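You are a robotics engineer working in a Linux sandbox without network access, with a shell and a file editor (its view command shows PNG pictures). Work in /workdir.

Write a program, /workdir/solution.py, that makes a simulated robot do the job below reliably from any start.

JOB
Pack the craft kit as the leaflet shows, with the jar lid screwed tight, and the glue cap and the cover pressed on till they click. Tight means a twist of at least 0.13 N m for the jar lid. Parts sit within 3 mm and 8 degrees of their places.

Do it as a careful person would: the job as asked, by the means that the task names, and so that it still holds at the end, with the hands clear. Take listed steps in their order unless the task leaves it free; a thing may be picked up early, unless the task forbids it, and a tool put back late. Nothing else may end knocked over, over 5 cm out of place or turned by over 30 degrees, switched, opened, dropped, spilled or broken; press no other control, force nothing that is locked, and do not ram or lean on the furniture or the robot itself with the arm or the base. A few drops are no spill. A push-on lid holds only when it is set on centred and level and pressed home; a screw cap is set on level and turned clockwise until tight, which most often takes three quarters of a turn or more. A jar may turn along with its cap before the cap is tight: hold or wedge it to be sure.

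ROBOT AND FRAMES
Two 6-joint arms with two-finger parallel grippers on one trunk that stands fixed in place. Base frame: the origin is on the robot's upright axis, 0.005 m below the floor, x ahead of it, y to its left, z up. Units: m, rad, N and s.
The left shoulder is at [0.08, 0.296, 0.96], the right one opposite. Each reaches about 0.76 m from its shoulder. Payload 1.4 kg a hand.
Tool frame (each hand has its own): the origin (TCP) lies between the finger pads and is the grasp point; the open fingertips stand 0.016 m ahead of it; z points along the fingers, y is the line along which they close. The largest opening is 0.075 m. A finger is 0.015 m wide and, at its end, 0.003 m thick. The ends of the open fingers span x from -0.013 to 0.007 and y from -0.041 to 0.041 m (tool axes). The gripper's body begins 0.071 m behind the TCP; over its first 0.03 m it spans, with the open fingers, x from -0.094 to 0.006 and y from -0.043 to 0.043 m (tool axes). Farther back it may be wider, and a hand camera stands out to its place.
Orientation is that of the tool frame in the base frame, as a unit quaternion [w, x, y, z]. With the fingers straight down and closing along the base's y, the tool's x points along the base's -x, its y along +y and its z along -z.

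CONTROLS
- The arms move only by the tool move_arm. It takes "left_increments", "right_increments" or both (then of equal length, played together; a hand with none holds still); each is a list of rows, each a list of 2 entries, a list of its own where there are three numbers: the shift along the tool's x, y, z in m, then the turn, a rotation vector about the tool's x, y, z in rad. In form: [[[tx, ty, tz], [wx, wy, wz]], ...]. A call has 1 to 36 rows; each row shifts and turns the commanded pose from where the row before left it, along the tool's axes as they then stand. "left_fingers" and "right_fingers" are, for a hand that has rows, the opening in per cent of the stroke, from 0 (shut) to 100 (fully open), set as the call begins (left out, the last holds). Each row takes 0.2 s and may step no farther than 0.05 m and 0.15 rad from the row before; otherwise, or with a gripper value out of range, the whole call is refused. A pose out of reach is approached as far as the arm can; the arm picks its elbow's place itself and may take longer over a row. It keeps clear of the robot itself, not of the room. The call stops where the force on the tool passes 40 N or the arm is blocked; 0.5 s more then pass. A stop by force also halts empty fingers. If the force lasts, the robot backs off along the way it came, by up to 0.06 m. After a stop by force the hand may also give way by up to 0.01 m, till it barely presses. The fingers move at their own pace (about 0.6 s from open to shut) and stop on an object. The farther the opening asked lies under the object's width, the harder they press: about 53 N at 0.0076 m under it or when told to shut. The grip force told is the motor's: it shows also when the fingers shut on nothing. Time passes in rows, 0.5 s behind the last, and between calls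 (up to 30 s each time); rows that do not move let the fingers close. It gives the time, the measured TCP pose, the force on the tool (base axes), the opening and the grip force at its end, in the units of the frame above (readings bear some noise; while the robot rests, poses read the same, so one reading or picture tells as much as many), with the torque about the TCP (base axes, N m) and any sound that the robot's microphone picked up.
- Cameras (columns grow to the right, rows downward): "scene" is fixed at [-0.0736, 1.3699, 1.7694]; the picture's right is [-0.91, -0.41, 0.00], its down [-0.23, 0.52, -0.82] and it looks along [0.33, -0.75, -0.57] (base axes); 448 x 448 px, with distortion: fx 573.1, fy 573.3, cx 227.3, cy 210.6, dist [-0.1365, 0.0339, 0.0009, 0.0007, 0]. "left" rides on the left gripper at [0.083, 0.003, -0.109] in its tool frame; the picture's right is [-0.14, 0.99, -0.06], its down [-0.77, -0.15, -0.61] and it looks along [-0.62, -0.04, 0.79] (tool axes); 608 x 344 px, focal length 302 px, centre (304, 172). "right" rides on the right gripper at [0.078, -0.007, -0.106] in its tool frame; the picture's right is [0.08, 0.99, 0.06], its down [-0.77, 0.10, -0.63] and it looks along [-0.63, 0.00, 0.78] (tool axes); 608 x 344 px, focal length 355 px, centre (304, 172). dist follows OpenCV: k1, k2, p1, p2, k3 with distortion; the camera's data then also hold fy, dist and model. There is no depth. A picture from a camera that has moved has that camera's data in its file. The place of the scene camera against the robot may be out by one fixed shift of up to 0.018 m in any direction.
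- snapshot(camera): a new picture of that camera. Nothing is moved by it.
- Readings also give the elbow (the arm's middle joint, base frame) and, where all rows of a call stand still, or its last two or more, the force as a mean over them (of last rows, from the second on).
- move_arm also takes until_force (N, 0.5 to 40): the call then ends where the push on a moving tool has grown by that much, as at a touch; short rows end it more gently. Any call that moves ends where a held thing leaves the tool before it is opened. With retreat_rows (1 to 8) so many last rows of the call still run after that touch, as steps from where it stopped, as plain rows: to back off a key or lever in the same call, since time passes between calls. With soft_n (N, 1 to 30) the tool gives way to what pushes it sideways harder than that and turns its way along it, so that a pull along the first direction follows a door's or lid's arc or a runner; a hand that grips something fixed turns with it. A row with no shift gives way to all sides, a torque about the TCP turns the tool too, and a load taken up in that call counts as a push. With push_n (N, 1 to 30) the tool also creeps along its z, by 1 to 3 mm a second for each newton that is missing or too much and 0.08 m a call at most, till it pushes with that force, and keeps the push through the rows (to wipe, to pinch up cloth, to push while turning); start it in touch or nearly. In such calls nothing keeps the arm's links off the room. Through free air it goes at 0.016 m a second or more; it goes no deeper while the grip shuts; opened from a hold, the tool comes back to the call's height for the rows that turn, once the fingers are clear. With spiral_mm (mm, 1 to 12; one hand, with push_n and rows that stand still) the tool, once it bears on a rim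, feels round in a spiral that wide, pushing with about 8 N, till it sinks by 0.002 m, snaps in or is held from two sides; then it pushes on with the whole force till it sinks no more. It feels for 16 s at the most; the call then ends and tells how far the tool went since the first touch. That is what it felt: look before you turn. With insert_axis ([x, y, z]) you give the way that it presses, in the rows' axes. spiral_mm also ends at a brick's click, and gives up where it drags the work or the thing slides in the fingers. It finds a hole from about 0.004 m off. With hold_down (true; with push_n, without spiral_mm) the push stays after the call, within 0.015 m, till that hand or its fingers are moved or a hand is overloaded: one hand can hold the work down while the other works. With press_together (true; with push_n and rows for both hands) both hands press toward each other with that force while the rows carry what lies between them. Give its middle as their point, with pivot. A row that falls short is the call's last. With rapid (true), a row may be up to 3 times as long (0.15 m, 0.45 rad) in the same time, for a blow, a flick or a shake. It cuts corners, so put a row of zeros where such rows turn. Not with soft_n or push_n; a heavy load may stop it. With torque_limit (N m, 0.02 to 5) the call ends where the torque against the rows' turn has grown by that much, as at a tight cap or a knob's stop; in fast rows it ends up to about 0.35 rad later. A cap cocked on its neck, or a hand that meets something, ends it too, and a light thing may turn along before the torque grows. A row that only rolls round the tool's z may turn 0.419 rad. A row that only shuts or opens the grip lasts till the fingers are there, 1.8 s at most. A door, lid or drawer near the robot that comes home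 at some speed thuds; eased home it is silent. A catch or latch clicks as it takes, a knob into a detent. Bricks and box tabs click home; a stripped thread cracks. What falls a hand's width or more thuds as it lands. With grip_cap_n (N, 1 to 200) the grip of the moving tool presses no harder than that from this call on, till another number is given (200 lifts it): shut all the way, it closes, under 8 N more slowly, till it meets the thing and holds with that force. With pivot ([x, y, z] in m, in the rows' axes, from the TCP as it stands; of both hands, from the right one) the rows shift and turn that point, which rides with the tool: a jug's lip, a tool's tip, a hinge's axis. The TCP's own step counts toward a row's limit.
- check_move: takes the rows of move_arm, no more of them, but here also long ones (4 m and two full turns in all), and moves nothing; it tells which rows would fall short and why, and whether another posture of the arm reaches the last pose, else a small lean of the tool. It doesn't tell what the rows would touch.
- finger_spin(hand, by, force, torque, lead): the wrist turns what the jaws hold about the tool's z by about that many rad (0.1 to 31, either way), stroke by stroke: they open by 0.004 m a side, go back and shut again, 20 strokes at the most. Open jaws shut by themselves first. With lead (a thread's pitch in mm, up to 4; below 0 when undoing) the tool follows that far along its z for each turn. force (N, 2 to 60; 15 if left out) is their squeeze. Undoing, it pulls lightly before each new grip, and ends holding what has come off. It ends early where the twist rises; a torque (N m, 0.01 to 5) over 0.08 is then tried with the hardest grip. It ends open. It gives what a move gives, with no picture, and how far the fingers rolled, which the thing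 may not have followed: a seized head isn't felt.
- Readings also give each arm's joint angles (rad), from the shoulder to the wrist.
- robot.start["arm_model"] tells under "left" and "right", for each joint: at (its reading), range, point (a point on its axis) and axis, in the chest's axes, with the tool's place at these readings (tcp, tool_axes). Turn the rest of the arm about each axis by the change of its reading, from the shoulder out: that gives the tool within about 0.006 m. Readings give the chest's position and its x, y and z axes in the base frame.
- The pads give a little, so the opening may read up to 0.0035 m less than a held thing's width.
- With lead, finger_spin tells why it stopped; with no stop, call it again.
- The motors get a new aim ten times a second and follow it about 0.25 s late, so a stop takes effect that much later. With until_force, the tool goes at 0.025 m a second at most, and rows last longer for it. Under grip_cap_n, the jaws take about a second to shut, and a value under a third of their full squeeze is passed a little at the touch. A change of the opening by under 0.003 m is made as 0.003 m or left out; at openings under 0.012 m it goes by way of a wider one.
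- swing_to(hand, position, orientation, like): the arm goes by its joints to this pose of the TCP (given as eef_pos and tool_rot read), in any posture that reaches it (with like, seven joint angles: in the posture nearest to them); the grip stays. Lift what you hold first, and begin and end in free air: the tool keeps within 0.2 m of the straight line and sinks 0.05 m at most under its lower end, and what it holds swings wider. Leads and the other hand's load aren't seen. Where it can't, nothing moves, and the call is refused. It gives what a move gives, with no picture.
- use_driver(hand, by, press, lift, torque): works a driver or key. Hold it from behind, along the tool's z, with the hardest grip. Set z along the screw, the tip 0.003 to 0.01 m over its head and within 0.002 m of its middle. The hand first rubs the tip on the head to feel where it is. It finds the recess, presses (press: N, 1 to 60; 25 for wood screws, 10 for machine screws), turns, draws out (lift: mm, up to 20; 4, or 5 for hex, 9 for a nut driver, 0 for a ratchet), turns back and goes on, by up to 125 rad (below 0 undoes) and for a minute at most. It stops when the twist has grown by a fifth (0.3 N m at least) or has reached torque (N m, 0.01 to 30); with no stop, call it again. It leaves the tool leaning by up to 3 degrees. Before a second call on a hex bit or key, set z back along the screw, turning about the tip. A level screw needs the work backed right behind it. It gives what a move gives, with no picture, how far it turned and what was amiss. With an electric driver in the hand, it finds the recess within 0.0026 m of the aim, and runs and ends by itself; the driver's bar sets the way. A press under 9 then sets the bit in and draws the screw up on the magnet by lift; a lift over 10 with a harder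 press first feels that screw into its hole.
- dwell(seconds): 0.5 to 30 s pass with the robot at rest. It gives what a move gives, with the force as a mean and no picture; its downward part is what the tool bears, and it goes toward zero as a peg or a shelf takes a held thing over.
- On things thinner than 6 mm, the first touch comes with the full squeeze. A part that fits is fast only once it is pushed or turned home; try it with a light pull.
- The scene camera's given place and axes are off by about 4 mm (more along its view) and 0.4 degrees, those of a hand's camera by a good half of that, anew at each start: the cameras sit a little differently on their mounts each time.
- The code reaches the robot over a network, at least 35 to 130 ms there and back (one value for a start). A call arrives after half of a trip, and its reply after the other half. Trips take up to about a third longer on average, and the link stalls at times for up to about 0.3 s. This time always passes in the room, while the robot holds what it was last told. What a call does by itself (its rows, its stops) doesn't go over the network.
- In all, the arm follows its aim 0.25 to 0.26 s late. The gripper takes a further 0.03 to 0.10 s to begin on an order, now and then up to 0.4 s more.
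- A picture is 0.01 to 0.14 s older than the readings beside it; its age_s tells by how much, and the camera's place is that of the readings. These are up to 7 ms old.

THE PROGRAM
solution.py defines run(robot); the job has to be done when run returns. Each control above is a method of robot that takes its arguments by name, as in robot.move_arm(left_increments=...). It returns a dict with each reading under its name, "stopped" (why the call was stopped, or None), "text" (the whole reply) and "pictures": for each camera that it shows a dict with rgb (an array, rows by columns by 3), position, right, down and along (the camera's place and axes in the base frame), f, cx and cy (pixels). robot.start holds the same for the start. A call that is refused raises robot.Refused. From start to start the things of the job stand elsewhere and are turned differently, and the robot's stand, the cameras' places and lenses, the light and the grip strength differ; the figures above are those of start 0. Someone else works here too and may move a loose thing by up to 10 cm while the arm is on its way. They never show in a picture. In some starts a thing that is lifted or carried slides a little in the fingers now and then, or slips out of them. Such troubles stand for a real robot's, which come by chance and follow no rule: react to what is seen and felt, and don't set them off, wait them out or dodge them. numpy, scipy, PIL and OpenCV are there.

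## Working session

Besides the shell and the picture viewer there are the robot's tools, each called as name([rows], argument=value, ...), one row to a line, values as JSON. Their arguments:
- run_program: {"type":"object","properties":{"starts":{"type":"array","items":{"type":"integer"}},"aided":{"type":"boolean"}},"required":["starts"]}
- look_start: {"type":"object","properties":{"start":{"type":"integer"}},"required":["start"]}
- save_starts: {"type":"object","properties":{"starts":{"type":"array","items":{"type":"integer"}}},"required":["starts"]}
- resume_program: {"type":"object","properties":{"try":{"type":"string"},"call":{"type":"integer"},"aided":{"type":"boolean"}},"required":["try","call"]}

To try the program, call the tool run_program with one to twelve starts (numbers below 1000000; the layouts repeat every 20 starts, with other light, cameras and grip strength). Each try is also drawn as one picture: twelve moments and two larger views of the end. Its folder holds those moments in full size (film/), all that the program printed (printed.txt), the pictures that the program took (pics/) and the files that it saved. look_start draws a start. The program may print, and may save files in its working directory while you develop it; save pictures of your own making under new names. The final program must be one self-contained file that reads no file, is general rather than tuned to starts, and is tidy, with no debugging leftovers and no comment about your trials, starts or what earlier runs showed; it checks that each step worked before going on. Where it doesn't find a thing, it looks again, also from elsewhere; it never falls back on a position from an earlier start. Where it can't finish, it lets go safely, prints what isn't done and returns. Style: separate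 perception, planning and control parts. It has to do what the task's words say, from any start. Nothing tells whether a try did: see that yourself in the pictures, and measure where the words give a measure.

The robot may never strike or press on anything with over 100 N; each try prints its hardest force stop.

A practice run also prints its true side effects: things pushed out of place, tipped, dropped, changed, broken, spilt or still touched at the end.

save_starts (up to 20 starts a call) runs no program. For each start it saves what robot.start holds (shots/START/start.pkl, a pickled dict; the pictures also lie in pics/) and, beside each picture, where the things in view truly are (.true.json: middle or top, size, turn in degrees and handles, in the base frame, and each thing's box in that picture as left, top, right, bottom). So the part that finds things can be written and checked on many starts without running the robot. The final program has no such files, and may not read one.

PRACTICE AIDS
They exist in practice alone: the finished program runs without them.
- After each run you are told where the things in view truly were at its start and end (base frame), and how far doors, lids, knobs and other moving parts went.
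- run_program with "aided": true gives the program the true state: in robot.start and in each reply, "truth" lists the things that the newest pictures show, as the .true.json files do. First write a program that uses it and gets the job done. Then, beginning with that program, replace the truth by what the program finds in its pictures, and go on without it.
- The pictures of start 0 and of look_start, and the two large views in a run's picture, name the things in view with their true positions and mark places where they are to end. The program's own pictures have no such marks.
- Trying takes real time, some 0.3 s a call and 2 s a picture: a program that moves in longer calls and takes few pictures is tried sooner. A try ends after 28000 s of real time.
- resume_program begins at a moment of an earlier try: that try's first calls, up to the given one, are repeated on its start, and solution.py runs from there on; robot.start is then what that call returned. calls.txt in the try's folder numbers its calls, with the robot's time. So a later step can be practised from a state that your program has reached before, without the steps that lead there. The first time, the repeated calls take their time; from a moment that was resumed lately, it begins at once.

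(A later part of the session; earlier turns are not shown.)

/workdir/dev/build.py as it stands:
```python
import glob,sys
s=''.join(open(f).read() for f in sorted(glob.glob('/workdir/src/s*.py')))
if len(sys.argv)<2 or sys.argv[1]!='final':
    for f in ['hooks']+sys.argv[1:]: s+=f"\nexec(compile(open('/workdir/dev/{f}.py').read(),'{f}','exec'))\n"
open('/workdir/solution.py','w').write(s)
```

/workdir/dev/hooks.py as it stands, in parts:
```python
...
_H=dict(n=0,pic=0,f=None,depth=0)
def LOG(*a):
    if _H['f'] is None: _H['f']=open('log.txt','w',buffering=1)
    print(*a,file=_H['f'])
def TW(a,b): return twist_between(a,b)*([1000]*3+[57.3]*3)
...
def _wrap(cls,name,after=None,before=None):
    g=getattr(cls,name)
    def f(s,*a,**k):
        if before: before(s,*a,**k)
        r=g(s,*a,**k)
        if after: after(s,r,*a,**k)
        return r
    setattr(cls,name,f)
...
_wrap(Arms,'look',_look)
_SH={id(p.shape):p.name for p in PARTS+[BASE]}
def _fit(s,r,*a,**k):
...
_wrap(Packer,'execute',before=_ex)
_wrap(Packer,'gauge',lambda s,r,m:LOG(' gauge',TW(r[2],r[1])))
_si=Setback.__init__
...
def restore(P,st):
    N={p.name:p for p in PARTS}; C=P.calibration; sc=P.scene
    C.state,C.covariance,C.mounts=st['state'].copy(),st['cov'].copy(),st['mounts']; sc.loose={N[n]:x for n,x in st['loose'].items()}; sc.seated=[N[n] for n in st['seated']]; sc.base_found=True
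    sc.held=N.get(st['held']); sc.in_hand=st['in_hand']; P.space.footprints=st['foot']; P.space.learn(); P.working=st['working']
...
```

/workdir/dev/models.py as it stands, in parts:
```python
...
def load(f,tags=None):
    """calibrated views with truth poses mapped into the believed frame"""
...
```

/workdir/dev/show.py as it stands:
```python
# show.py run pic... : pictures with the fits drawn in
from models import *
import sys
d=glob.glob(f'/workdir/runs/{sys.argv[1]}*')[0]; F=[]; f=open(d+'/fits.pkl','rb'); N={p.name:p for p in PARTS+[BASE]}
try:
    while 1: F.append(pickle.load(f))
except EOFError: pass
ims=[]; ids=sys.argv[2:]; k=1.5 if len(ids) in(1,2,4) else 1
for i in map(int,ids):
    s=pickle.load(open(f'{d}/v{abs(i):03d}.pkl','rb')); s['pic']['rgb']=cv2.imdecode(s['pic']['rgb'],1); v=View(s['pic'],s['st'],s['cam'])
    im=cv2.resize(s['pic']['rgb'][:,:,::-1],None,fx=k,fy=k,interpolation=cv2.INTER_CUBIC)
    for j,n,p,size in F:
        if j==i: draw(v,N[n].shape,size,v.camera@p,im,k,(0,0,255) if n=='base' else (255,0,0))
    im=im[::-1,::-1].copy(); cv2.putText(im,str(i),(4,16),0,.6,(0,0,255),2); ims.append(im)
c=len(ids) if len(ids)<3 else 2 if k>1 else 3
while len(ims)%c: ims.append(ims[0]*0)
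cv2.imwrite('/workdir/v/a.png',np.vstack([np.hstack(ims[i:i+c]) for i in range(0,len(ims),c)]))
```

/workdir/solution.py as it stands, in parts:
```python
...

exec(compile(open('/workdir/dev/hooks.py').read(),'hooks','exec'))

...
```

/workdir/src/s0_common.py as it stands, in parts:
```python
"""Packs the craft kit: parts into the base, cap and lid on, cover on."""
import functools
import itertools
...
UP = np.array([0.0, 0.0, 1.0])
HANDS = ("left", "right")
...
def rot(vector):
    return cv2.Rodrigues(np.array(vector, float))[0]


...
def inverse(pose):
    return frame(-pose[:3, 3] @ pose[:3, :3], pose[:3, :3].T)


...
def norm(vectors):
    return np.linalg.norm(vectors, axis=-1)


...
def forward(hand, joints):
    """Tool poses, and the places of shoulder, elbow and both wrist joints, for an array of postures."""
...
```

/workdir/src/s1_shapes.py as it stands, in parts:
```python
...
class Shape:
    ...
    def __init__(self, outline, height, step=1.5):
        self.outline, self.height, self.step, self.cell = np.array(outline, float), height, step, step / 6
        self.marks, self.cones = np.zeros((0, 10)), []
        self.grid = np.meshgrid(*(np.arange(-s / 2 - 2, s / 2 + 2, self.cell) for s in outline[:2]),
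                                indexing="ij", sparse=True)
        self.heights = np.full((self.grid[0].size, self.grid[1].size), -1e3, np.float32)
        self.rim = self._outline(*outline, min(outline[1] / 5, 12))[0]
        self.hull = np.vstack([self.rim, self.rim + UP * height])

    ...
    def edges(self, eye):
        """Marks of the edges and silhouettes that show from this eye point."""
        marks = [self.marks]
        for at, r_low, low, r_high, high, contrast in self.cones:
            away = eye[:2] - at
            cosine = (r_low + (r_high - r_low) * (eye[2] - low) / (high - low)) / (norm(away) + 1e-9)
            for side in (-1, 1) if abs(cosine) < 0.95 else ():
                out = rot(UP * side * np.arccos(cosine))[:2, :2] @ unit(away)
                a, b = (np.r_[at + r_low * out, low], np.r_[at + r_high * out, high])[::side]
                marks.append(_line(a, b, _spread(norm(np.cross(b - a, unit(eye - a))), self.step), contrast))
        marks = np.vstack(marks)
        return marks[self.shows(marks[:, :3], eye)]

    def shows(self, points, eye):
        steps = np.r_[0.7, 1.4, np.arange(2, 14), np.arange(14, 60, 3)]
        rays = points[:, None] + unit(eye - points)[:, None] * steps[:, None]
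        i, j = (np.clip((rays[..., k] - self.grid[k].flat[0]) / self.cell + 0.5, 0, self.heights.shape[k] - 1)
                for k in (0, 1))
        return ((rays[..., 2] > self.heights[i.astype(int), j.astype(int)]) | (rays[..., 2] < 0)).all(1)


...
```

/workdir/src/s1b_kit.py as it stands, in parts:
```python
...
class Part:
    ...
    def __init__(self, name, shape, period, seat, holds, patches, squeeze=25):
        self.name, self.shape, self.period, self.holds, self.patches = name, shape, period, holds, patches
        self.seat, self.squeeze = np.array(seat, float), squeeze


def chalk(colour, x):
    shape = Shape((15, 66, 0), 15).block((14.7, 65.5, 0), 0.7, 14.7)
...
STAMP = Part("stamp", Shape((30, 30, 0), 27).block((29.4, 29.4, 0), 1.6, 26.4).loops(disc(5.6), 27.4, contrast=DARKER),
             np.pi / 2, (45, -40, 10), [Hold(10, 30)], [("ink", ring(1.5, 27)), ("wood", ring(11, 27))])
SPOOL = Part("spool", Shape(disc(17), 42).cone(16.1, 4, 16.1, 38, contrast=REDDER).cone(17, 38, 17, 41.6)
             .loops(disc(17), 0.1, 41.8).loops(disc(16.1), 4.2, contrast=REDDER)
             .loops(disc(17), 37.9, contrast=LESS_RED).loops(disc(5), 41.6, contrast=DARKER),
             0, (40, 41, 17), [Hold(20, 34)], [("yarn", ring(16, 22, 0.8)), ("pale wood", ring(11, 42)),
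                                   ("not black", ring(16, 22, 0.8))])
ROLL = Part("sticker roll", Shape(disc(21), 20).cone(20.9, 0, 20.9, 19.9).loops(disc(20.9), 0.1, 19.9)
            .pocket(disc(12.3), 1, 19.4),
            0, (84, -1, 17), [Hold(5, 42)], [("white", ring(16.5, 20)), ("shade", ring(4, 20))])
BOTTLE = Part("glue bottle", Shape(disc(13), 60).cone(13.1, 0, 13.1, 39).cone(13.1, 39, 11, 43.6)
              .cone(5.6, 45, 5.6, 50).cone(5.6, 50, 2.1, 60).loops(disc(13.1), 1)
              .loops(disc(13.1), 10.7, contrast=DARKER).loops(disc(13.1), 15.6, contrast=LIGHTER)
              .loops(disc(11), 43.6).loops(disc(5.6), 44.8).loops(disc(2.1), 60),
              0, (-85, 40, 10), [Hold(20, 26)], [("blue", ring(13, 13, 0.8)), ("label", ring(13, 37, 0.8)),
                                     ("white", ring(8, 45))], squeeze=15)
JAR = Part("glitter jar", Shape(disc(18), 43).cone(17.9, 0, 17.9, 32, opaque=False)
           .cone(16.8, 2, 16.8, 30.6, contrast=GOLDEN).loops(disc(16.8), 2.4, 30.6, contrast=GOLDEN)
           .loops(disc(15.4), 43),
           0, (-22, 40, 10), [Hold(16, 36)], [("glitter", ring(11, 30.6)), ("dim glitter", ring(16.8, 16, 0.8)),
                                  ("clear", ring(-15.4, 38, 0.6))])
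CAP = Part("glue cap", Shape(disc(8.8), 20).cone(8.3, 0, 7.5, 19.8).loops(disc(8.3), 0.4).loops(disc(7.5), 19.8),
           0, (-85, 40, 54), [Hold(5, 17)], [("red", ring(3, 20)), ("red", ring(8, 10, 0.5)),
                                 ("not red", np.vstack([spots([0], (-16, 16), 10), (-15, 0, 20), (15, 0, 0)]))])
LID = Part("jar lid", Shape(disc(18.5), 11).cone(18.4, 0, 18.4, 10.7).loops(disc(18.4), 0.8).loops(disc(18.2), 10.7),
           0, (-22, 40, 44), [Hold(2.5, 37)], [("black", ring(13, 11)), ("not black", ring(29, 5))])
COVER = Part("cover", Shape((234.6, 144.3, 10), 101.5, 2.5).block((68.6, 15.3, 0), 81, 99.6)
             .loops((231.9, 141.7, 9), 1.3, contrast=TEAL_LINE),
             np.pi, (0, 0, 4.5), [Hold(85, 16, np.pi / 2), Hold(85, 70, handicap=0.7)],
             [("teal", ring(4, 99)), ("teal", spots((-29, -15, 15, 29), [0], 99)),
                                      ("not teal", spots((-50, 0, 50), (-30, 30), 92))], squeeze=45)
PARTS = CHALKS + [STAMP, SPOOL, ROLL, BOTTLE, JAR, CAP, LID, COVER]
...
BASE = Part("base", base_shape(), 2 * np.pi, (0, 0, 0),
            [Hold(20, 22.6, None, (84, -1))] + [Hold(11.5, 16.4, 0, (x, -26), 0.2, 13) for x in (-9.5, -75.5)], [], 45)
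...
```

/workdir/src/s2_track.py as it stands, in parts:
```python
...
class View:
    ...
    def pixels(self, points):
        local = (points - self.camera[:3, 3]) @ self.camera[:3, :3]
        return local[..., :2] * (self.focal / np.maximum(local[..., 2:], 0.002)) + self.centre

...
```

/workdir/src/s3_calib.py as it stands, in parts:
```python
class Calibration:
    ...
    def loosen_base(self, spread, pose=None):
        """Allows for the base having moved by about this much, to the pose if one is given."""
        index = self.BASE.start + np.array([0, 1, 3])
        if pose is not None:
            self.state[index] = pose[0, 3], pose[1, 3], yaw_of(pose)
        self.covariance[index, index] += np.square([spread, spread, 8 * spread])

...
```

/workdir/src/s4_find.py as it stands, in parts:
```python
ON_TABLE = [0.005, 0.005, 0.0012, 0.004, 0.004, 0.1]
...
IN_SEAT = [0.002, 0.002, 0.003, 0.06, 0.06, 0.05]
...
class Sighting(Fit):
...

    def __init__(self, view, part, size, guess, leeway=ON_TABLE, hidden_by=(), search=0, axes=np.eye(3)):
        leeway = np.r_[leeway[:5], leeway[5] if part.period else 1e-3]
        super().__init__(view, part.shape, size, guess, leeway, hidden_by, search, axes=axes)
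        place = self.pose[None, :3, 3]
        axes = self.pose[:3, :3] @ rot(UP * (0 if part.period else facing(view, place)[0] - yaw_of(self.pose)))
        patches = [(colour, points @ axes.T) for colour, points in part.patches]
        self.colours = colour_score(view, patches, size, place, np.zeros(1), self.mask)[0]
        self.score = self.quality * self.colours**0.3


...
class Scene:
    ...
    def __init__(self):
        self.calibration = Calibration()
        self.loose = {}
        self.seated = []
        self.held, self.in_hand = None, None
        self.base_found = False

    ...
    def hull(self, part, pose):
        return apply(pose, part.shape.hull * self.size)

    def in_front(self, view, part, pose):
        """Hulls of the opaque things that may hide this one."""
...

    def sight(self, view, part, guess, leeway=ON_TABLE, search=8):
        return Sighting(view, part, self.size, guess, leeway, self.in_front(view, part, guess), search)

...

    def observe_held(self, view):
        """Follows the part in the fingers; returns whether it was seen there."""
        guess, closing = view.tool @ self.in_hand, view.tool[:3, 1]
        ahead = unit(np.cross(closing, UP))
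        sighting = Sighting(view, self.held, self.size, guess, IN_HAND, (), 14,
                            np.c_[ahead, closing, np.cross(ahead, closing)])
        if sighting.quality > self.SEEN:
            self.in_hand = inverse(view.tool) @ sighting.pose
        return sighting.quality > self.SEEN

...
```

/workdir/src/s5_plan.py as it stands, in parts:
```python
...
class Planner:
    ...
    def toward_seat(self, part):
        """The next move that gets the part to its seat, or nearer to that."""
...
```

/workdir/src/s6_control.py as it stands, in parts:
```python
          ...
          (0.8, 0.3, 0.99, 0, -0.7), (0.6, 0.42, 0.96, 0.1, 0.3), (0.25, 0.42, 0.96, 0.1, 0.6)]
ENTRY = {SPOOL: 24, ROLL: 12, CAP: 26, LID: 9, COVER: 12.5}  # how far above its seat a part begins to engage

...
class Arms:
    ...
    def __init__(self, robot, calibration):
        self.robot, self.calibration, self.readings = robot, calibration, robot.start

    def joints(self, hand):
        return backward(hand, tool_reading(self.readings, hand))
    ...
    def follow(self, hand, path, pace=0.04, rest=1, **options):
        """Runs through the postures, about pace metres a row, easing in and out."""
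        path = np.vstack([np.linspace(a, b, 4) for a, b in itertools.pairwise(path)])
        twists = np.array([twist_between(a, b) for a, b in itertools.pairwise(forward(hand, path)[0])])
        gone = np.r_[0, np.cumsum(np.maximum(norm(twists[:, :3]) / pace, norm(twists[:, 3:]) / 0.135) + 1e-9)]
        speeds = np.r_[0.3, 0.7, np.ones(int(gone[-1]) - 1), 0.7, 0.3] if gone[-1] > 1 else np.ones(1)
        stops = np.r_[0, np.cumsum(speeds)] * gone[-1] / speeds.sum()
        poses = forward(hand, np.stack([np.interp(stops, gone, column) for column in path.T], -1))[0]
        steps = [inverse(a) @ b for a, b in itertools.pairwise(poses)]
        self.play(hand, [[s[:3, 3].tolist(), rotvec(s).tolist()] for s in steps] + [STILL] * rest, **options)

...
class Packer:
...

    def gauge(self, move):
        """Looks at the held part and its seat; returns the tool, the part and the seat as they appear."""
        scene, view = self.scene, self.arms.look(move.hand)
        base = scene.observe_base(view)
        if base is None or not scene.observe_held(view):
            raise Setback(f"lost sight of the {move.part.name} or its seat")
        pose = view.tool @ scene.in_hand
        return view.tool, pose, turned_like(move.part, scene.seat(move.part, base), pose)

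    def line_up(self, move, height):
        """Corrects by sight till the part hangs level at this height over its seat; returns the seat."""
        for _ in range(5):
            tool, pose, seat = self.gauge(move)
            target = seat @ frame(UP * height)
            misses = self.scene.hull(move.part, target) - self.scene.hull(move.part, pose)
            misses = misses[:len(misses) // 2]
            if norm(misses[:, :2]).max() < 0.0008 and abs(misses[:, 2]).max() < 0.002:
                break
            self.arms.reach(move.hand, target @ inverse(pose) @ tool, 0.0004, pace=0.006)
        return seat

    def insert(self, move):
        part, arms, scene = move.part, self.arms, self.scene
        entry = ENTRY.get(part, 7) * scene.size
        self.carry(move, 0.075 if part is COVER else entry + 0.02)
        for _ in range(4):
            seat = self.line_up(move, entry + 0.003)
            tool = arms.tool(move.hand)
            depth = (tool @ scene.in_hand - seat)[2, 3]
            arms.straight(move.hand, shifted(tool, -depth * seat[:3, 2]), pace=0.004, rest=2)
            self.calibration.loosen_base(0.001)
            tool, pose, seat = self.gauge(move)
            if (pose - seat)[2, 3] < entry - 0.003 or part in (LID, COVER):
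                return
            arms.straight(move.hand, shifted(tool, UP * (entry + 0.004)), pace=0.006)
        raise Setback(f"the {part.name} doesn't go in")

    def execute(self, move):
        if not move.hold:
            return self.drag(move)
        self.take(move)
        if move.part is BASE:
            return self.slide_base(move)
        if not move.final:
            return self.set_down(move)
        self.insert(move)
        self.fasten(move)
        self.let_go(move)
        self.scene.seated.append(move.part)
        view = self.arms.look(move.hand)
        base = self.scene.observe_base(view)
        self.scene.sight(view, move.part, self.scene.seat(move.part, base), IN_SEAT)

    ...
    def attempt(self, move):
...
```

```bash
cd /workdir && python - <<'E'
import re
def sub(f,a,b):
    s=open(f).read(); assert s.count(a)==1,(a,s.count(a)); open(f,'w').write(s.replace(a,b))
open('dev/ed.py','w').write('''def sub(f,a,b):
    import glob
    f=glob.glob('/workdir/src/'+f+'_*.py')[0] if '.' not in f else '/workdir/'+f
    s=open(f).read(); assert s.count(a)==1,(a,s.count(a)); open(f,'w').write(s.replace(a,b))
''')
f='src/s6_control.py'
sub(f,"""        self.robot, self.calibration, self.readings = robot, calibration, robot.start
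""","""        self.robot, self.calibration, self.readings = robot, calibration, robot.start
        self.slack = {hand: np.zeros(6) for hand in HANDS}
""")
sub(f,"""        poses = forward(hand, np.stack([np.interp(stops, gone, column) for column in path.T], -1))[0]
        steps = [inverse(a) @ b for a, b in itertools.pairwise(poses)]
""","""        path = np.stack([np.interp(stops, gone, column) for column in path.T], -1)
        aims = [path[0] + self.slack[hand]]
        for before, joints in itertools.pairwise(path):
            self.slack[hand] = np.clip(self.slack[hand] + 4 * (joints - before), -DEAD_BAND, DEAD_BAND)
            aims.append(joints + self.slack[hand])
        steps = [inverse(a) @ b for a, b in itertools.pairwise(forward(hand, np.array(aims))[0])]
""")
sub(f,"ENTRY = {","DEAD_BAND = np.array([0.0004, 0.002, 0.0013, 0.0035, 0.0045, 0.0038])  # how far a joint trails its aim\nENTRY = {")
sub(f,"0.0004, pace=0.006)","0.0006, pace=0.006)")
sub(f,"""-depth * seat[:3, 2]), pace=0.004, rest=2)
            self.calibration.loosen_base(0.001)
            tool, pose, seat = self.gauge(move)
""","""-(depth + 0.001) * seat[:3, 2]), pace=0.003, rest=2)
            self.calibration.loosen_base(0.001)
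            tool, pose, seat = self.gauge(move, True)
""")
sub(f,"def gauge(self, move):","def gauge(self, move, sunk=False):")
sub(f,"not scene.observe_held(view):","not scene.observe_held(view, sunk):")
sub(f,"self.scene.seat(move.part, base), IN_SEAT)","self.scene.seat(move.part, base), IN_SEAT, sunk=True)")
f='src/s4_find.py'
sub(f,"hidden_by=(), search=0, axes=np.eye(3)):","hidden_by=(), search=0, axes=np.eye(3), sunk=False):")
sub(f,"super().__init__(view, part.shape, size","super().__init__(view, part.sunk_shape if sunk else part.shape, size")
sub(f,"leeway=ON_TABLE, search=8):","leeway=ON_TABLE, search=8, sunk=False):")
sub(f,"self.in_front(view, part, guess), search)","self.in_front(view, part, guess), search, sunk=sunk)")
sub(f,"def observe_held(self, view):","def observe_held(self, view, sunk=False):")
sub(f,"np.cross(ahead, closing)])","np.cross(ahead, closing)], sunk)")
sub('src/s1b_kit.py',"""np.array(seat, float), squeeze
""","""np.array(seat, float), squeeze
        self.sunk_shape = copy.copy(shape)
        self.sunk_shape.lowest = 7.5 if seat[2] == 10 else -1
""")
sub('src/s0_common.py',"import functools","import copy\nimport functools")
sub('src/s1_shapes.py',"self.marks, self.cones = np.zeros((0, 10)), []","self.marks, self.cones, self.lowest = np.zeros((0, 10)), [], -np.inf")
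sub('src/s1_shapes.py',"marks[self.shows(marks[:, :3], eye)]","marks[self.shows(marks[:, :3], eye) & (marks[:, 2] > self.lowest)]")
sub('dev/hooks.py',"_wrap(Packer,'gauge',lambda s,r,m:LOG(' gauge',TW(r[2],r[1])))","""_TN={STAMP:'stamp block',SPOOL:'yarn spool',ROLL:'sticker roll',BOTTLE:'glue bottle',JAR:'glitter jar',CAP:'bottle cap',LID:'jar lid',COVER:'kit cover',BASE:'kit base'}
def TRUE(part):
    T=_H['last'].get('truth') or []; b=[t for t in T if t['name']=='kit base']; ts=[t for t in T if t['name']==_TN.get(part,'chalk pastel')]
    if not b or not ts: return ''
    b=b[0]; R=rot(UP*np.radians(b['yaw'])); k=b['size'][0]/0.24
    d,t=min(((((np.array(t['centre'])-b['centre'])@R*1000-part.seat*k)[:2],t) for t in ts),key=lambda x:norm(x[0]))
    return f"TRUE {d} z{(np.array(t['foot_top_z'])-b['foot_top_z'][0])*1000-part.seat[2]*k} tilt{t['tilt']} yaw{t['yaw']-b['yaw']}"
_wrap(Packer,'gauge',lambda s,r,m,*a:LOG(' gauge',TW(r[2],r[1]),TRUE(m.part)))
_wrap(Packer,'execute',lambda s,r,m:m.final and LOG(' DONE',m.part.name,TRUE(m.part)))""")
E
python dev/build.py
```

```text
(no output)
```

run_program(starts=[106], aided=true)

```text
start 106: the program ran to its end; ended at 184 s after 105 calls; force stops 0; side effects: ck pastel orange is still touched; picture: runs/013_start106/film.png
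truly, at the start (base frame, m): kit base middle [0.497, 0.026, 0.767], turned -136.0 degrees; chalk pastel middle [0.522, 0.196, 0.755], turned 6.0 degrees; chalk pastel middle [0.388, 0.413, 0.755], turned -123.0 degrees; chalk pastel middle [0.361, 0.239, 0.755], turned 172.0 degrees; chalk pastel middle [0.287, -0.067, 0.755], turned -83.0 degrees; glue bottle middle [0.362, -0.269, 0.776], turned 129.0 degrees; glitter jar middle [0.347, 0.14, 0.768], turned -109.0 degrees; yarn spool middle [0.608, 0.163, 0.768], turned 56.0 degrees; sticker roll middle [0.406, -0.213, 0.757], turned -19.0 degrees; stamp block middle [0.591, 0.311, 0.761], turned -56.0 degrees; bottle cap middle [0.46, 0.188, 0.757], turned -178.0 degrees; jar lid middle [0.267, 0.385, 0.753], turned 83.0 degrees; kit cover middle [0.564, -0.295, 0.795], turned 141.0 degrees
truly, at the end (base frame, m): kit base middle [0.38, -0.034, 0.767], turned -123.0 degrees; chalk pastel middle [0.407, 0.051, 0.772], turned 57.0 degrees; chalk pastel middle [0.388, 0.413, 0.755], turned -123.0 degrees; chalk pastel middle [0.361, 0.239, 0.755], turned 172.0 degrees; chalk pastel middle [0.285, 0.101, 0.755], turned -143.0 degrees; glue bottle middle [0.362, -0.269, 0.776], turned 129.0 degrees; glitter jar middle [0.347, 0.14, 0.768], turned -109.0 degrees; yarn spool middle [0.608, 0.163, 0.768], turned 56.0 degrees; sticker roll middle [0.406, -0.213, 0.757], turned -19.0 degrees; stamp block middle [0.591, 0.311, 0.761], turned -56.0 degrees; bottle cap middle [0.46, 0.188, 0.757], turned -178.0 degrees; jar lid middle [0.267, 0.385, 0.753], turned 83.0 degrees; kit cover middle [0.564, -0.295, 0.795], turned 141.0 degrees; leaflet middle [0.747, 0.161, 0.88], turned -86.0 degrees
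the orange chalk doesn't go in
^^^^^^^^^^^^^^^
  File "solution.py", line 1527, in attempt
    self.execute(move)
    ~~~~~~~~~~~~^^^^^^
  File "hooks", line 26, in f
  File "hooks", line 26, in f
  File "solution.py", line 1492, in execute
    self.insert(move)
    ~~~~~~~~~~~^^^^^^
  File "solution.py", line 1482, in insert
    raise Setback(f"the {part.name} doesn't go in")
<run_path>.Setback: the orange chalk doesn't go in
```

```bash
cd /workdir && grep -E "MOVE|gauge|DONE|SETB|CRASH|END|FIND|!#" runs/013_start106/log.txt | cut -c1-230
```

```text
 FIND {'orange chalk': [513.0, 196.0], 'yellow chalk': [375.0, 412.0], 'grey chalk': [348.0, 238.0], 'pink chalk': [278.0, -69.0], 'stamp': [577.0, 311.0], 'spool': [594.0, 163.0], 'sticker roll': [394.0, -213.0], 'glue bottle': [
MOVE @34 pink chalk relay right lean0 w66 cost1.3 [278.1 -69.1] [275. 100.] cpu41
MOVE @49 base relay right lean0 w22.6 cost0.0 [486.2  25.8] [367.1 -34.4] cpu42
MOVE @64 orange chalk seat left lean0 w15 cost0.1 [513.3 195.9] [394.6  52.6] cpu43
 gauge [-1.9  0.6 29.4  0.2  0.6 -0.8] TRUE [ 0.  -0.3] z[27.7 42.7] tilt0 yaw179.0
 gauge [ 1.8 -1.2 10.3 -0.2  0.1  0.1] TRUE [0.1 3.3] z[ 8.7 23.7] tilt0 yaw180.0
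 gauge [ 0.3 -0.4  9.9 -0.1  0.1  0.1] TRUE [-0.2  1.9] z[ 8.7 22.7] tilt0 yaw180.0
 gauge [-1.2  0.9  4.3  0.2  0.7  0.2] TRUE [0.3 1.1] z[ 1.7 15.7] tilt0 yaw180.0
 gauge [-0.5  0.3  7.8 -0.1  0.4  0.2] TRUE [0.3 1.1] z[ 6.7 20.7] tilt0 yaw180.0
 gauge [-1.3  0.9  4.4  0.1  0.8  0.3] TRUE [0.3 1.1] z[ 1.7 16.7] tilt1 yaw180.0
 gauge [-0.9  0.6  8.4 -0.2  0.3  0.2] TRUE [0.3 1.1] z[ 6.7 21.7] tilt0 yaw180.0
 gauge [-0.4  0.3  8.5 -0.2  0.1 -0.1] TRUE [0.3 1.1] z[ 6.7 21.7] tilt1 yaw180.0
 gauge [-1.1  0.7  4.  -0.1  0.5  0. ] TRUE [-0.2  1.9] z[ 1.7 16.7] tilt1 yaw180.0
 gauge [-0.3  0.1  9.4 -0.3  0.1  0. ] TRUE [-0.2  1.9] z[ 7.7 22.7] tilt1 yaw180.0
 gauge [-0.9  0.6  3.8 -0.9 -0.6  0.3] TRUE [-1.1  1.3] z[ 0.7 16.7] tilt2 yaw180.0
SETBACK the orange chalk doesn't go in
CRASH Traceback (most recent call last):
END ['orange chalk', 'yellow chalk', 'grey chalk', 'pink chalk', 'stamp', 'spool', 'sticker roll', 'glue bottle', 'glitter jar', 'glue cap', 'jar lid', 'cover'] cpu46
```

```bash
cd /workdir/dev && sed -n '/MOVE @64/,$p' ../runs/013_start106/log.txt | grep -E "orange|base" | head -22| cut -c1-200; python - <<'E'
import pickle,numpy as np
s=pickle.load(open('/workdir/runs/013_start106/state_64.pkl','rb')); print(s['state'][34],np.sqrt(s['cov'][34,34]),s['mounts'])
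E
python show.py 013 30 -30 31 -31
```

```text
MOVE @64 orange chalk seat left lean0 w15 cost0.1 [513.3 195.9] [394.6  52.6] cpu43
    fit 25 base q0.72 c1.00 sh0.14 n159 [-1.1 -2.8 -1.8 -0.2 -0.  -0.3]
    fit 25 orange chalk q0.70 c0.92 sh1.00 n235 [-3.3 -0.5 -2.6  0.  -0.   0.3]
    fit 26 base q0.70 c1.00 sh0.09 n94 [-1.  -1.9 -1.6 -0.3  0.2  0. ]
    fit 26 orange chalk q0.73 c0.90 sh1.00 n235 [ 0.2  1.4 -0.4 -0.  -0.   0.6]
    fit 27 orange chalk q0.80 c0.32 sh0.41 n97 [ 0.   1.   0.3 -0.1 -0.1 -0.1]
    fit 28 base q0.70 c1.00 sh0.72 n953 [ 1.  -1.  -0.1 -0.1 -0.1  0.3]
    fit 28 orange chalk q0.83 c0.04 sh0.41 n97 [-0.4  0.3  0.8  0.2  0.3 -0.4]
    fit 29 base q0.70 c1.00 sh0.64 n851 [ 0.1 -0.8  0.5 -0.1 -0.1  0.1]
    fit 29 orange chalk q0.81 c0.03 sh0.41 n97 [ 0.  -0.  -0.2  0.2  0.1  0.1]
    fit 30 base q0.71 c1.00 sh0.63 n836 [ 0.6 -0.6  0.1 -0.  -0.1  0.2]
    fit 30 orange chalk q0.82 c0.03 sh0.41 n97 [-0.1  0.   0.1  0.1 -0.  -0.2]
    fit 31 base q0.71 c1.00 sh0.59 n778 [-0.3 -0.8 -1.2  0.1 -0.1 -0.1]
    fit 32 base q0.69 c1.00 sh0.62 n815 [ 0.6 -0.3  1.3 -0.  -0.1  0. ]
    fit 32 orange chalk q0.82 c0.02 sh0.41 n97 [ 0.6 -0.5 -0.9 -0.4 -0.4  0. ]
    fit 33 base q0.71 c1.00 sh0.59 n778 [ 0.2  0.1 -0.5 -0.  -0.  -0. ]
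    fit 34 base q0.70 c1.00 sh0.62 n821 [ 0.  -0.5  1.1 -0.1 -0.2 -0. ]
    fit 34 orange chalk q0.83 c0.02 sh0.41 n97 [ 0.7 -0.6 -1.  -0.4 -0.6 -0. ]
    fit 35 base q0.70 c1.00 sh0.63 n824 [ 0.3 -0.8  0.9 -0.1 -0.1  0. ]
    fit 35 orange chalk q0.84 c0.03 sh0.41 n97 [ 0.  -0.1 -0.1  0.  -0.1 -0.1]
    fit 36 base q0.72 c1.00 sh0.59 n778 [-0.4 -0.4 -0.7 -0.1 -0.1 -0.2]
    fit 37 base q0.70 c1.00 sh0.63 n832 [ 0.4 -0.4  1.  -0.  -0.   0. ]
0.9287933953238589 0.002035033491788658 {'left': array([[-0.02781513, -0.79914362, -0.60049629,  0.08462699],
       [ 0.99956469, -0.01632451, -0.02457533,  0.00913096],
       [ 0.00983641, -0.60091845,  0.79924981, -0.11212099],
       [ 0.        ,  0.        ,  0.        ,  1.        ]]), 'right': array([[ 0.1298679 , -0.80196707, -0.58308075,  0.07754229],
       [ 0.99140438,  0.09561671,  0.08930178, -0.00993279],
       [-0.01586482, -0.58966624,  0.8074912 , -0.10732961],
       [ 0.        ,  0.        ,  0.        ,  1.        ]])}
```

View /workdir/v/a.png

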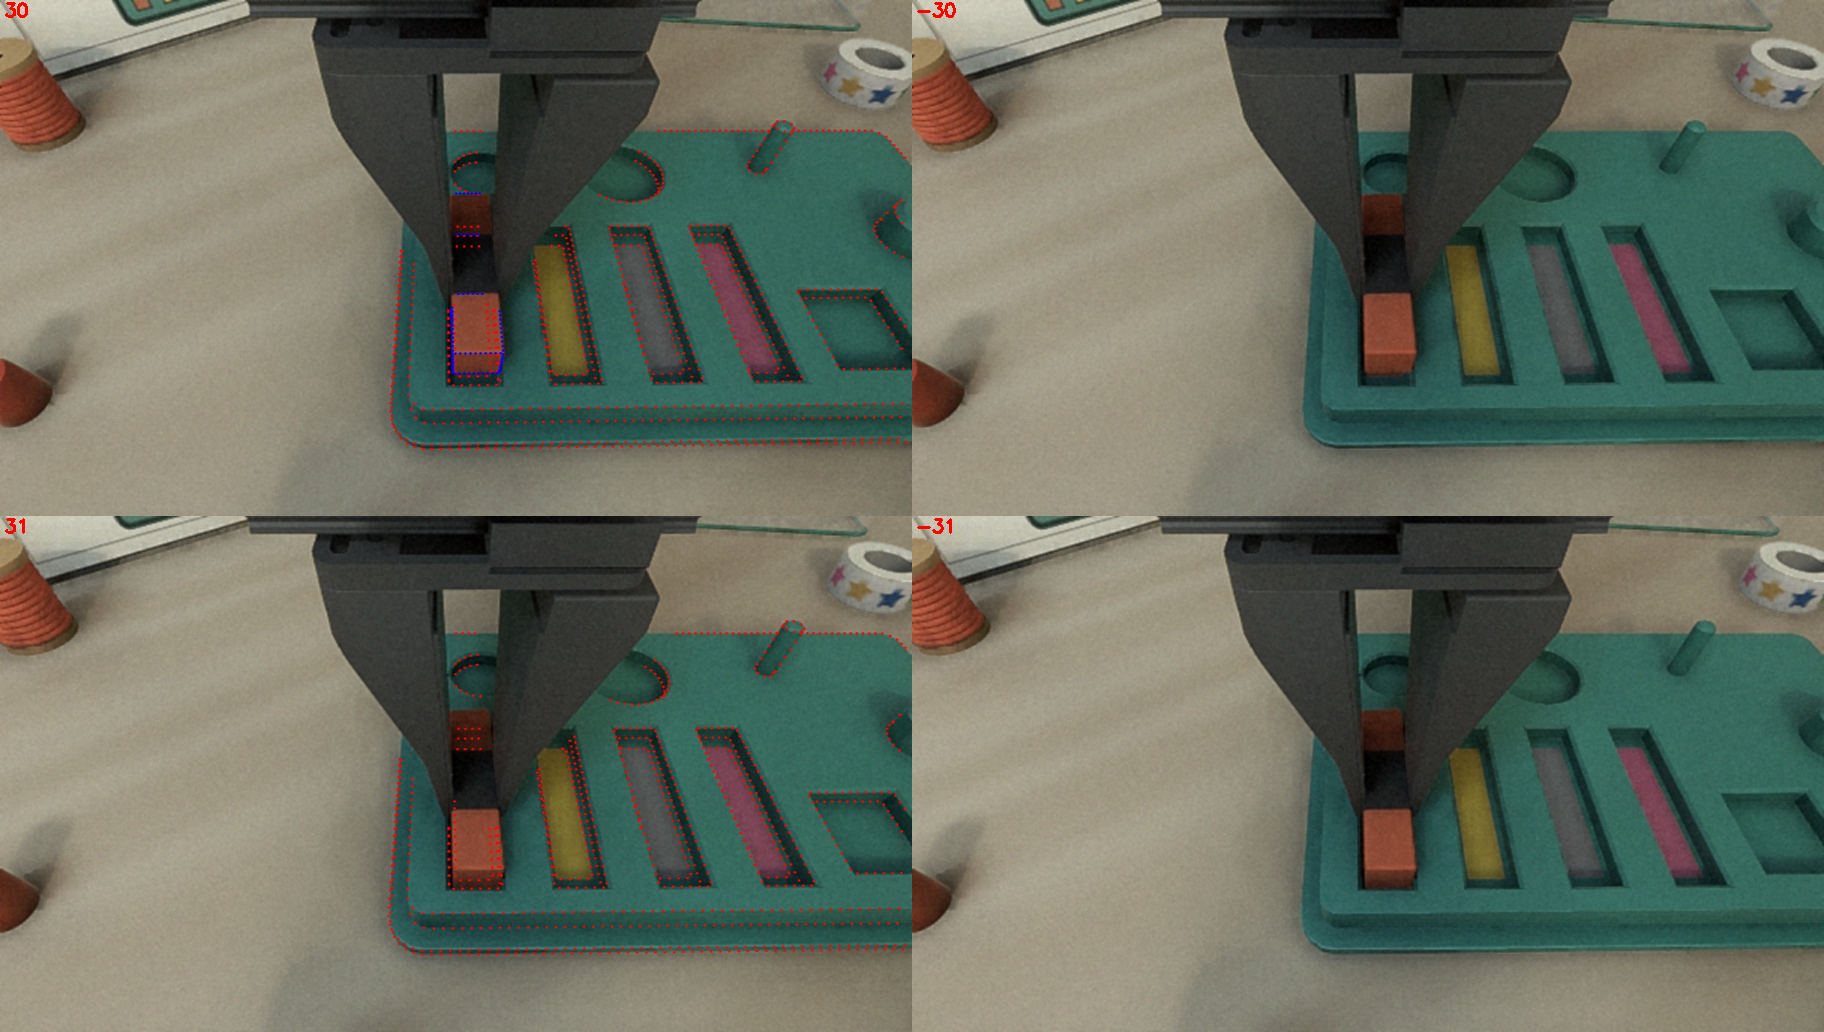

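```bash
cd /workdir/dev && python - <<'E'
from ed import sub
sub('s4',"""        if sighting.quality > self.SEEN:
            self.in_hand = inverse(view.tool) @ sighting.pose
""","""        slid = norm(view.pixels(self.hull(self.held, sighting.pose)) - view.pixels(self.hull(self.held, guess))).mean()
        if sighting.quality > self.SEEN and (slid > 1.5 or not sunk):
            self.in_hand = inverse(view.tool) @ sighting.pose
""")
sub('dev/hooks.py',"_SH={id(p.shape):p.name for p in PARTS+[BASE]}","_SH={id(s):p.name for p in PARTS+[BASE] for s in(p.shape,p.sunk_shape)}")
sub('s6',"< entry - 0.003 or","< entry - 0.002 or")
E
cat > x_res.py <<'E'
import os
def MAIN(P):
    run_,call=open('/workdir/dev/resume.txt').read().split()
    import glob
    restore(P,pickle.load(open(glob.glob(f'/workdir/runs/{run_}*')[0]+f'/state_{call}.pkl','rb'))); _H['n']=int(call)
    for part in PARTS:
        for _ in range(6):
            if part not in P.scene.seated: P.attempt(P.planner.toward_seat(part))
E
echo 013 64 > resume.txt; python build.py x_res; sed -n 62,66p ../runs/013_start106/calls.txt | cut -c1-150
```

```text
62 132.0 s move_arm
63 134.0 s move_arm
64 134.1 s snapshot
65 137.5 s move_arm
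66 141.4 s move_arm
```

resume_program(try="013_start106", call=64, aided=true)

```text
start 106: the program ran to its end; ended at 453 s after 254 calls; force stops 0; side effects: ck jar is still touched; picture: runs/014_start106/film.png
truly, at the start (base frame, m): kit base middle [0.497, 0.026, 0.767], turned -136.0 degrees; chalk pastel middle [0.522, 0.196, 0.755], turned 6.0 degrees; chalk pastel middle [0.388, 0.413, 0.755], turned -123.0 degrees; chalk pastel middle [0.361, 0.239, 0.755], turned 172.0 degrees; chalk pastel middle [0.287, -0.067, 0.755], turned -83.0 degrees; glue bottle middle [0.362, -0.269, 0.776], turned 129.0 degrees; glitter jar middle [0.347, 0.14, 0.768], turned -109.0 degrees; yarn spool middle [0.608, 0.163, 0.768], turned 56.0 degrees; sticker roll middle [0.406, -0.213, 0.757], turned -19.0 degrees; stamp block middle [0.591, 0.311, 0.761], turned -56.0 degrees; bottle cap middle [0.46, 0.188, 0.757], turned -178.0 degrees; jar lid middle [0.267, 0.385, 0.753], turned 83.0 degrees; kit cover middle [0.564, -0.295, 0.795], turned 141.0 degrees
truly, at the end (base frame, m): kit base middle [0.377, -0.04, 0.767], turned -123.0 degrees; chalk pastel middle [0.404, 0.044, 0.764], turned 57.0 degrees; chalk pastel middle [0.387, 0.018, 0.764], turned -123.0 degrees; chalk pastel middle [0.37, -0.007, 0.764], turned -123.0 degrees; chalk pastel middle [0.354, -0.033, 0.764], turned -123.0 degrees; glue bottle middle [0.452, 0.006, 0.785], turned 174.0 degrees; glitter jar middle [0.419, -0.043, 0.785], turned -104.0 degrees; yarn spool middle [0.389, -0.092, 0.783], turned -1.0 degrees; sticker roll middle [0.333, -0.105, 0.773], turned 58.0 degrees; stamp block middle [0.323, -0.056, 0.77], turned -123.0 degrees; bottle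 cap middle [0.46, 0.188, 0.757], turned -178.0 degrees; jar lid middle [0.267, 0.385, 0.753], turned 83.0 degrees; kit cover middle [0.564, -0.295, 0.795], turned 141.0 degrees; leaflet middle [0.747, 0.161, 0.88], turned -86.0 degrees
lost sight of the glitter jar or its seat
n.py", line 1474, in insert
    seat = self.line_up(move, entry + 0.003)
  File "solution.py", line 1460, in line_up
    tool, pose, seat = self.gauge(move)
                       ~~~~~~~~~~^^^^^^
  File "hooks", line 26, in f
  File "solution.py", line 1453, in gauge
    raise Setback(f"lost sight of the {move.part.name} or its seat")
<run_path>.Setback: lost sight of the glitter jar or its seat
```

```bash
cd /workdir && cat > dev/lg <<'E'
#!/bin/bash
# lg RUN [from-pattern]: key lines of a run's log
sed -n "/${2:-.}/,\$p" /workdir/runs/$1*/log.txt | grep -E "${3:-MOVE|gauge|DONE|SETB|CRASH|END|FIND|!#}" | cut -c1-${W:-210}
E
chmod +x dev/lg; dev/lg 014
```

```text
MOVE @64 orange chalk seat left lean0 w15 cost0.1 [513.3 195.9] [394.6  52.6] cpu0
 gauge [ 0.3  1.5 28.3 -1.1 -1.8 -0. ] TRUE [-1.9  0.8] z[25.7 42.7] tilt3 yaw180.0
 gauge [-0.2  0.4  8.7  0.3  0.7 -0.2] TRUE [-0.5  0.5] z[ 7.7 21.7] tilt1 yaw180.0
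 gauge [-0.4  0.5  2.5  0.2  0.6 -0.1] TRUE [-0.5  0.5] z[ 0.7 15.7] tilt1 yaw180.0
 DONE orange chalk TRUE [-0.5  0.5] z[-0.3 13.7] tilt0 yaw180.0
MOVE @90 yellow chalk seat left lean0 w15 cost0.8 [374.6 412.5] [377.9  25.4] cpu2
 gauge [ 1.6  0.5 27.9 -0.2  0.8 -0.1] TRUE [-0.7  1.3] z[26.7 41.7] tilt1 yaw0.0
 gauge [ 0.   0.5  9.  -0.2  0.4  0. ] TRUE [-0.1  0.4] z[ 7.7 21.7] tilt0 yaw0.0
 gauge [-0.   0.4  2.8 -0.2  0.4  0.1] TRUE [-0.1  0.4] z[ 1.7 15.7] tilt0 yaw0.0
 DONE yellow chalk TRUE [-0.1  0.4] z[-0.3 13.7] tilt0 yaw0.0
MOVE @109 grey chalk seat left lean0 w15 cost0.1 [346.  239.8] [361.   -0.9] cpu3
 gauge [-0.9 -0.5 28.  -0.5  0.3 -0.3] TRUE [ 0.8 -0.5] z[27.7 41.7] tilt0 yaw0.0
 gauge [ 0.4  0.5  9.  -0.2  0.1 -0. ] TRUE [-1.1  0.6] z[ 8.7 22.7] tilt0 yaw0.0
 gauge [ 1.1 -0.3  4.9 -0.5 -0.2 -0. ] TRUE [-0.8  2. ] z[ 2.7 20.7] tilt4 yaw0.0
 gauge [ 1.9 -0.7 10.2 -2.5 -3.2  0. ] TRUE [-0.8  2. ] z[ 7.7 25.7] tilt4 yaw0.0
 gauge [ 1.6 -2.3 12.3 -0.4 -0.4 -0.1] TRUE [0.9 3.1] z[11.7 25.7] tilt0 yaw0.0
 gauge [-0.7 -0.2  9.2  0.1  0.2 -0. ] TRUE [0.3 0.3] z[ 8.7 22.7] tilt0 yaw0.0
 gauge [-1.   0.1  3.5  0.   0.2 -0.2] TRUE [ 0.8 -0.5] z[ 2.7 16.7] tilt0 yaw0.0
 DONE grey chalk TRUE [-0.5 -0.2] z[-0.3 13.7] tilt0 yaw0.0
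MOVE @141 pink chalk seat left lean0 w15 cost0.1 [273.5 101.6] [343.8 -27.6] cpu5
 FIND {'glitter jar': [283.0, 167.0]}
 gauge [ 0.3  1.8 28.  -0.2 -0.3 -0.9] TRUE [-1.5 -0. ] z[27.7 41.7] tilt1 yaw-1.0
 gauge [ 0.1 -0.1 10.4  0.3 -0.1  0.2] TRUE [0.2 1.1] z[ 9.7 23.7] tilt1 yaw0.0
 gauge [-0.2  0.1  3.6  0.5 -0.   0.2] TRUE [0.2 1.1] z[ 2.7 16.7] tilt1 yaw0.0
 DONE pink chalk TRUE [-0.7  0.5] z[-0.3 13.7] tilt0 yaw0.0
MOVE @164 stamp seat left lean21 w30 cost1.2 [577.2 311.4] [311.6 -52.5] cpu7
 gauge [-1.5  1.5 28.   0.1  0.3 -0.6] TRUE [-0.4  0.9] z[25.7 51.7] tilt2 yaw0.0
 gauge [-0.3  1.8  8.2  0.4  0.  -0.1] TRUE [-0.9  1.7] z[ 5.7 32.7] tilt2 yaw0.0
 gauge [ 0.6 -1.3 11.  -0.3 -0.3  0.2] TRUE [1.1 4.2] z[ 8.7 34.7] tilt2 yaw0.0
 gauge [-0.6 -1.2  9.6  0.1  0.2 -0.1] TRUE [1.6 3.4] z[ 7.7 33.7] tilt2 yaw0.0
 gauge [ 0.1  0.9  8.8  0.4  0.  -0.1] TRUE [-0.1  2.3] z[ 6.7 32.7] tilt2 yaw0.0
 gauge [-0.6 -0.1  7.2 -0.3  0.1  0.2] TRUE [0.8 2.8] z[ 4.7 31.7] tilt4 yaw0.0
 gauge [ 0.2  0.5  8.6 -0.5 -1.3  0.2] TRUE [-0.1  2.3] z[ 5.7 32.7] tilt3 yaw0.0
 gauge [ 0.7 -0.1  7.4 -0.7 -1.4  0.1] TRUE [0.8 2.8] z[ 4.7 31.7] tilt4 yaw0.0
 gauge [ 0.4  0.9  9.5 -0.4 -1.5  0.4] TRUE [-0.1  2.3] z[ 6.7 33.7] tilt4 yaw0.0
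 gauge [0.4 0.8 9.3 0.2 0.1 0.5] TRUE [-0.1  2.3] z[ 6.7 33.7] tilt2 yaw0.0
 gauge [ 0.4 -0.6 10.5 -0.1  0.   0.1] TRUE [1.6 3.4] z[ 7.7 34.7] tilt2 yaw-1.0
 gauge [ 1.6 -1.6  6.9 -1.3 -2.6 -0.6] TRUE [1.6 3.4] z[ 4.7 31.7] tilt5 yaw-1.0
 gauge [ 0.7 -0.6  9.  -1.1 -2.7 -0.8] TRUE [-0.1  2.3] z[ 6.7 33.7] tilt5 yaw-1.0
 gauge [ 0.  -0.5  9.8 -0.2  0.1  0.3] TRUE [-0.1  2.3] z[ 7.7 33.7] tilt2 yaw0.0
 gauge [-1.8  0.9  1.8 -0.1  0.3  0.1] TRUE [1.  0.6] z[-0.3 25.7] tilt2 yaw0.0
 DONE stamp TRUE [0.2 0. ] z[-0.3 24.7] tilt0 yaw0.0
MOVE @231 spool seat left lean27 w34 cost0.7 [596.1 162. ] [377.7 -90.7] cpu10
 gauge [-1.6  1.5 41.4  0.4 -0.2  0. ] TRUE [-0.4 -1.1] z[41.2 80.2] tilt0 yaw122.0
 gauge [ 1.8 -0.3 26.9 -0.2 -0.2  0. ] TRUE [-1.2  2. ] z[26.2 65.2] tilt0 yaw122.0
 gauge [-0.2  0.  25.1  0.   0.3 -0. ] TRUE [-0.1  0.3] z[24.2 64.2] tilt0 yaw122.0
 gauge [-0.2 -0.2  0.6 -0.1  0.1  0. ] TRUE [-0.1  0.3] z[ 0.2 39.2] tilt0 yaw122.0
 DONE spool TRUE [-0.1  0.3] z[ 0.2 39.2] tilt0 yaw122.0
MOVE @259 sticker roll seat right lean0 w42 cost0.1 [ 396.2 -211.6] [ 323.3 -105.2] cpu11
 gauge [ 2.  -1.8 33.4 -0.3  0.   0. ] TRUE [0.5 3. ] z[33.2 51.2] tilt0 yaw181.0
 gauge [-0.7 -0.1 13.4 -0.2  0.1  0. ] TRUE [ 0.4 -0.6] z[13.2 32.2] tilt0 yaw181.0
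 gauge [-0.6  0.2  0.2 -0.1 -0.1  0. ] TRUE [ 0.4 -0.6] z[ 0.2 19.2] tilt0 yaw181.0
 DONE sticker roll TRUE [ 0.4 -0.6] z[ 0.2 18.2] tilt0 yaw181.0
MOVE @277 glue bottle seat right lean7 w26 cost0.0 [ 354.1 -270.3] [439.    7.6] cpu12
 gauge [-3.2  0.2 27.7 -0.2 -0.1  0. ] TRUE [ 1.7 -2.7] z[27.7 83.7] tilt1 yaw293.0
 gauge [ 0.6  0.8  8.5  0.4 -0.3 -0. ] TRUE [-1.3  0.1] z[ 8.7 64.7] tilt1 yaw293.0
 gauge [-0.1 -0.2 10.3 -0.2 -0.1  0. ] TRUE [ 0.1 -0.2] z[ 9.7 66.7] tilt0 yaw297.0
 gauge [ 0.3  0.2  0.3 -0.2 -0.   0. ] TRUE [-0.4  0.7] z[-0.3 55.7] tilt0 yaw297.0
 DONE glue bottle TRUE [-0.4  0.7] z[-0.3 55.7] tilt0 yaw297.0
MOVE @302 glitter jar seat left lean7 w36 cost0.0 [282.8 167.2] [409.9 -41.8] cpu13
 gauge [-0.4  3.3 26.6  0.2 -0.1  0. ] TRUE [-3.  -1.1] z[26.7 66.7] tilt1 yaw19.0
SETBACK lost sight of the glitter jar or its seat
CRASH Traceback (most recent call last):
    tool, pose, seat = self.gauge(move)
  File "solution.py", line 1453, in gauge
END ['glitter jar', 'glue cap', 'jar lid', 'cover'] cpu14
```

```bash
cd /workdir/dev; ./lg 014 "MOVE @164" "fit [0-9]+ stamp" | head -8; ./lg 014 "MOVE @302" "fit [0-9]+ (glitter jar|base)"; ./lg 014 . "fit [0-9]+ glitter jar|MOVE|FIND" | head -14
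```

```text
    fit 33 stamp q0.68 c0.78 sh1.00 n170 [-1.7  0.3 -3.   0.  -0.1 -0.3]
    fit 34 stamp q0.68 c0.30 sh1.00 n168 [ 1.1  1.6 -1.5  0.1 -0.1 -2.3]
    fit 35 stamp q0.70 c0.01 sh0.58 n100 [-1.1 -1.1  0.4 -1.4  1.4  0.4]
    fit 36 stamp q0.71 c0.07 sh0.59 n101 [-0.4  0.8  0.4  0.3  0.  -0.5]
    fit 37 stamp q0.71 c0.08 sh0.58 n100 [-0.   0.1  0.   0.4 -0.  -0.1]
    fit 38 stamp q0.70 c0.08 sh0.58 n99 [ 0.  -0.   0.1 -0.1 -0.4  0.1]
    fit 39 stamp q0.73 c0.10 sh0.58 n100 [-0.1  0.1 -0.   0.1  0.1  0.1]
    fit 40 stamp q0.72 c0.08 sh0.58 n101 [ 0.1 -0.1 -0.1  0.1  0.   0.2]
    fit 75 base q0.60 c1.00 sh0.12 n150 [-2.4 -1.   0.1 -0.2 -0.1  0.1]
    fit 75 glitter jar q0.64 c0.96 sh1.00 n217 [-1.4  0.2  0.5 -0.1 -0.  -0. ]
    fit 76 base q0.60 c1.00 sh0.12 n146 [-1.4 -2.  -0.1 -0.2 -0.   0. ]
    fit 76 glitter jar q0.62 c0.94 sh1.00 n218 [-0.  -0.1  0.  -0.  -0.1  0. ]
    fit 77 glitter jar q0.59 c0.78 sh0.55 n124 [ 0.8 -1.1  1.4 -0.8 -0.1  0. ]
    fit 78 base q0.72 c1.00 sh0.09 n124 [-0.  -1.4 -0.4 -0.1 -0.   0. ]
    fit 78 glitter jar q0.61 c0.82 sh0.56 n125 [-0.2  0.1  0.1 -0.   0.3  0. ]
    fit 79 base q0.75 c1.00 sh0.08 n101 [ 0.7 -1.3  0.  -0.2 -0.   0.2]
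MOVE @64 orange chalk seat left lean0 w15 cost0.1 [513.3 195.9] [394.6  52.6] cpu0
    fit 1 glitter jar q0.63 c0.44 sh0.37 n89 [ 1.9  2.5 -1.3  0.   0.1 -0. ]
    fit 2 glitter jar q0.67 c0.34 sh0.32 n77 [-0.7 -0.8 -0.5 -0.   0.  -0. ]
MOVE @90 yellow chalk seat left lean0 w15 cost0.8 [374.6 412.5] [377.9  25.4] cpu2
    fit 8 glitter jar q0.60 c0.22 sh0.08 n21 [-4.4  4.5 -0.6 -0.   0.  -0. ]
MOVE @109 grey chalk seat left lean0 w15 cost0.1 [346.  239.8] [361.   -0.9] cpu3
    fit 15 glitter jar q0.25 c0.35 sh0.15 n36 [10.7 -9.7  0.5  0.  -0.   0. ]
    fit 16 glitter jar q0.16 c0.34 sh0.32 n76 [-0.7  9.4 -0.8 -0.   0.  -0. ]
MOVE @141 pink chalk seat left lean0 w15 cost0.1 [273.5 101.6] [343.8 -27.6] cpu5
    fit 26 glitter jar q0.13 c0.40 sh1.00 n226 [  0.3 -11.1   0.6   0.   -0.   -0. ]
 FIND {'glitter jar': [283.0, 167.0]}
    fit 27 glitter jar q0.57 c0.78 sh1.00 n199 [ 0.   0.3  0.4 -0.1 -0.  -0. ]
MOVE @164 stamp seat left lean21 w30 cost1.2 [577.2 311.4] [311.6 -52.5] cpu7
MOVE @231 spool seat left lean27 w34 cost0.7 [596.1 162. ] [377.7 -90.7] cpu10
```

```bash
cd /workdir/dev && python show.py 014 34 38 -38 15 78 79
```

```text
(no output)
```

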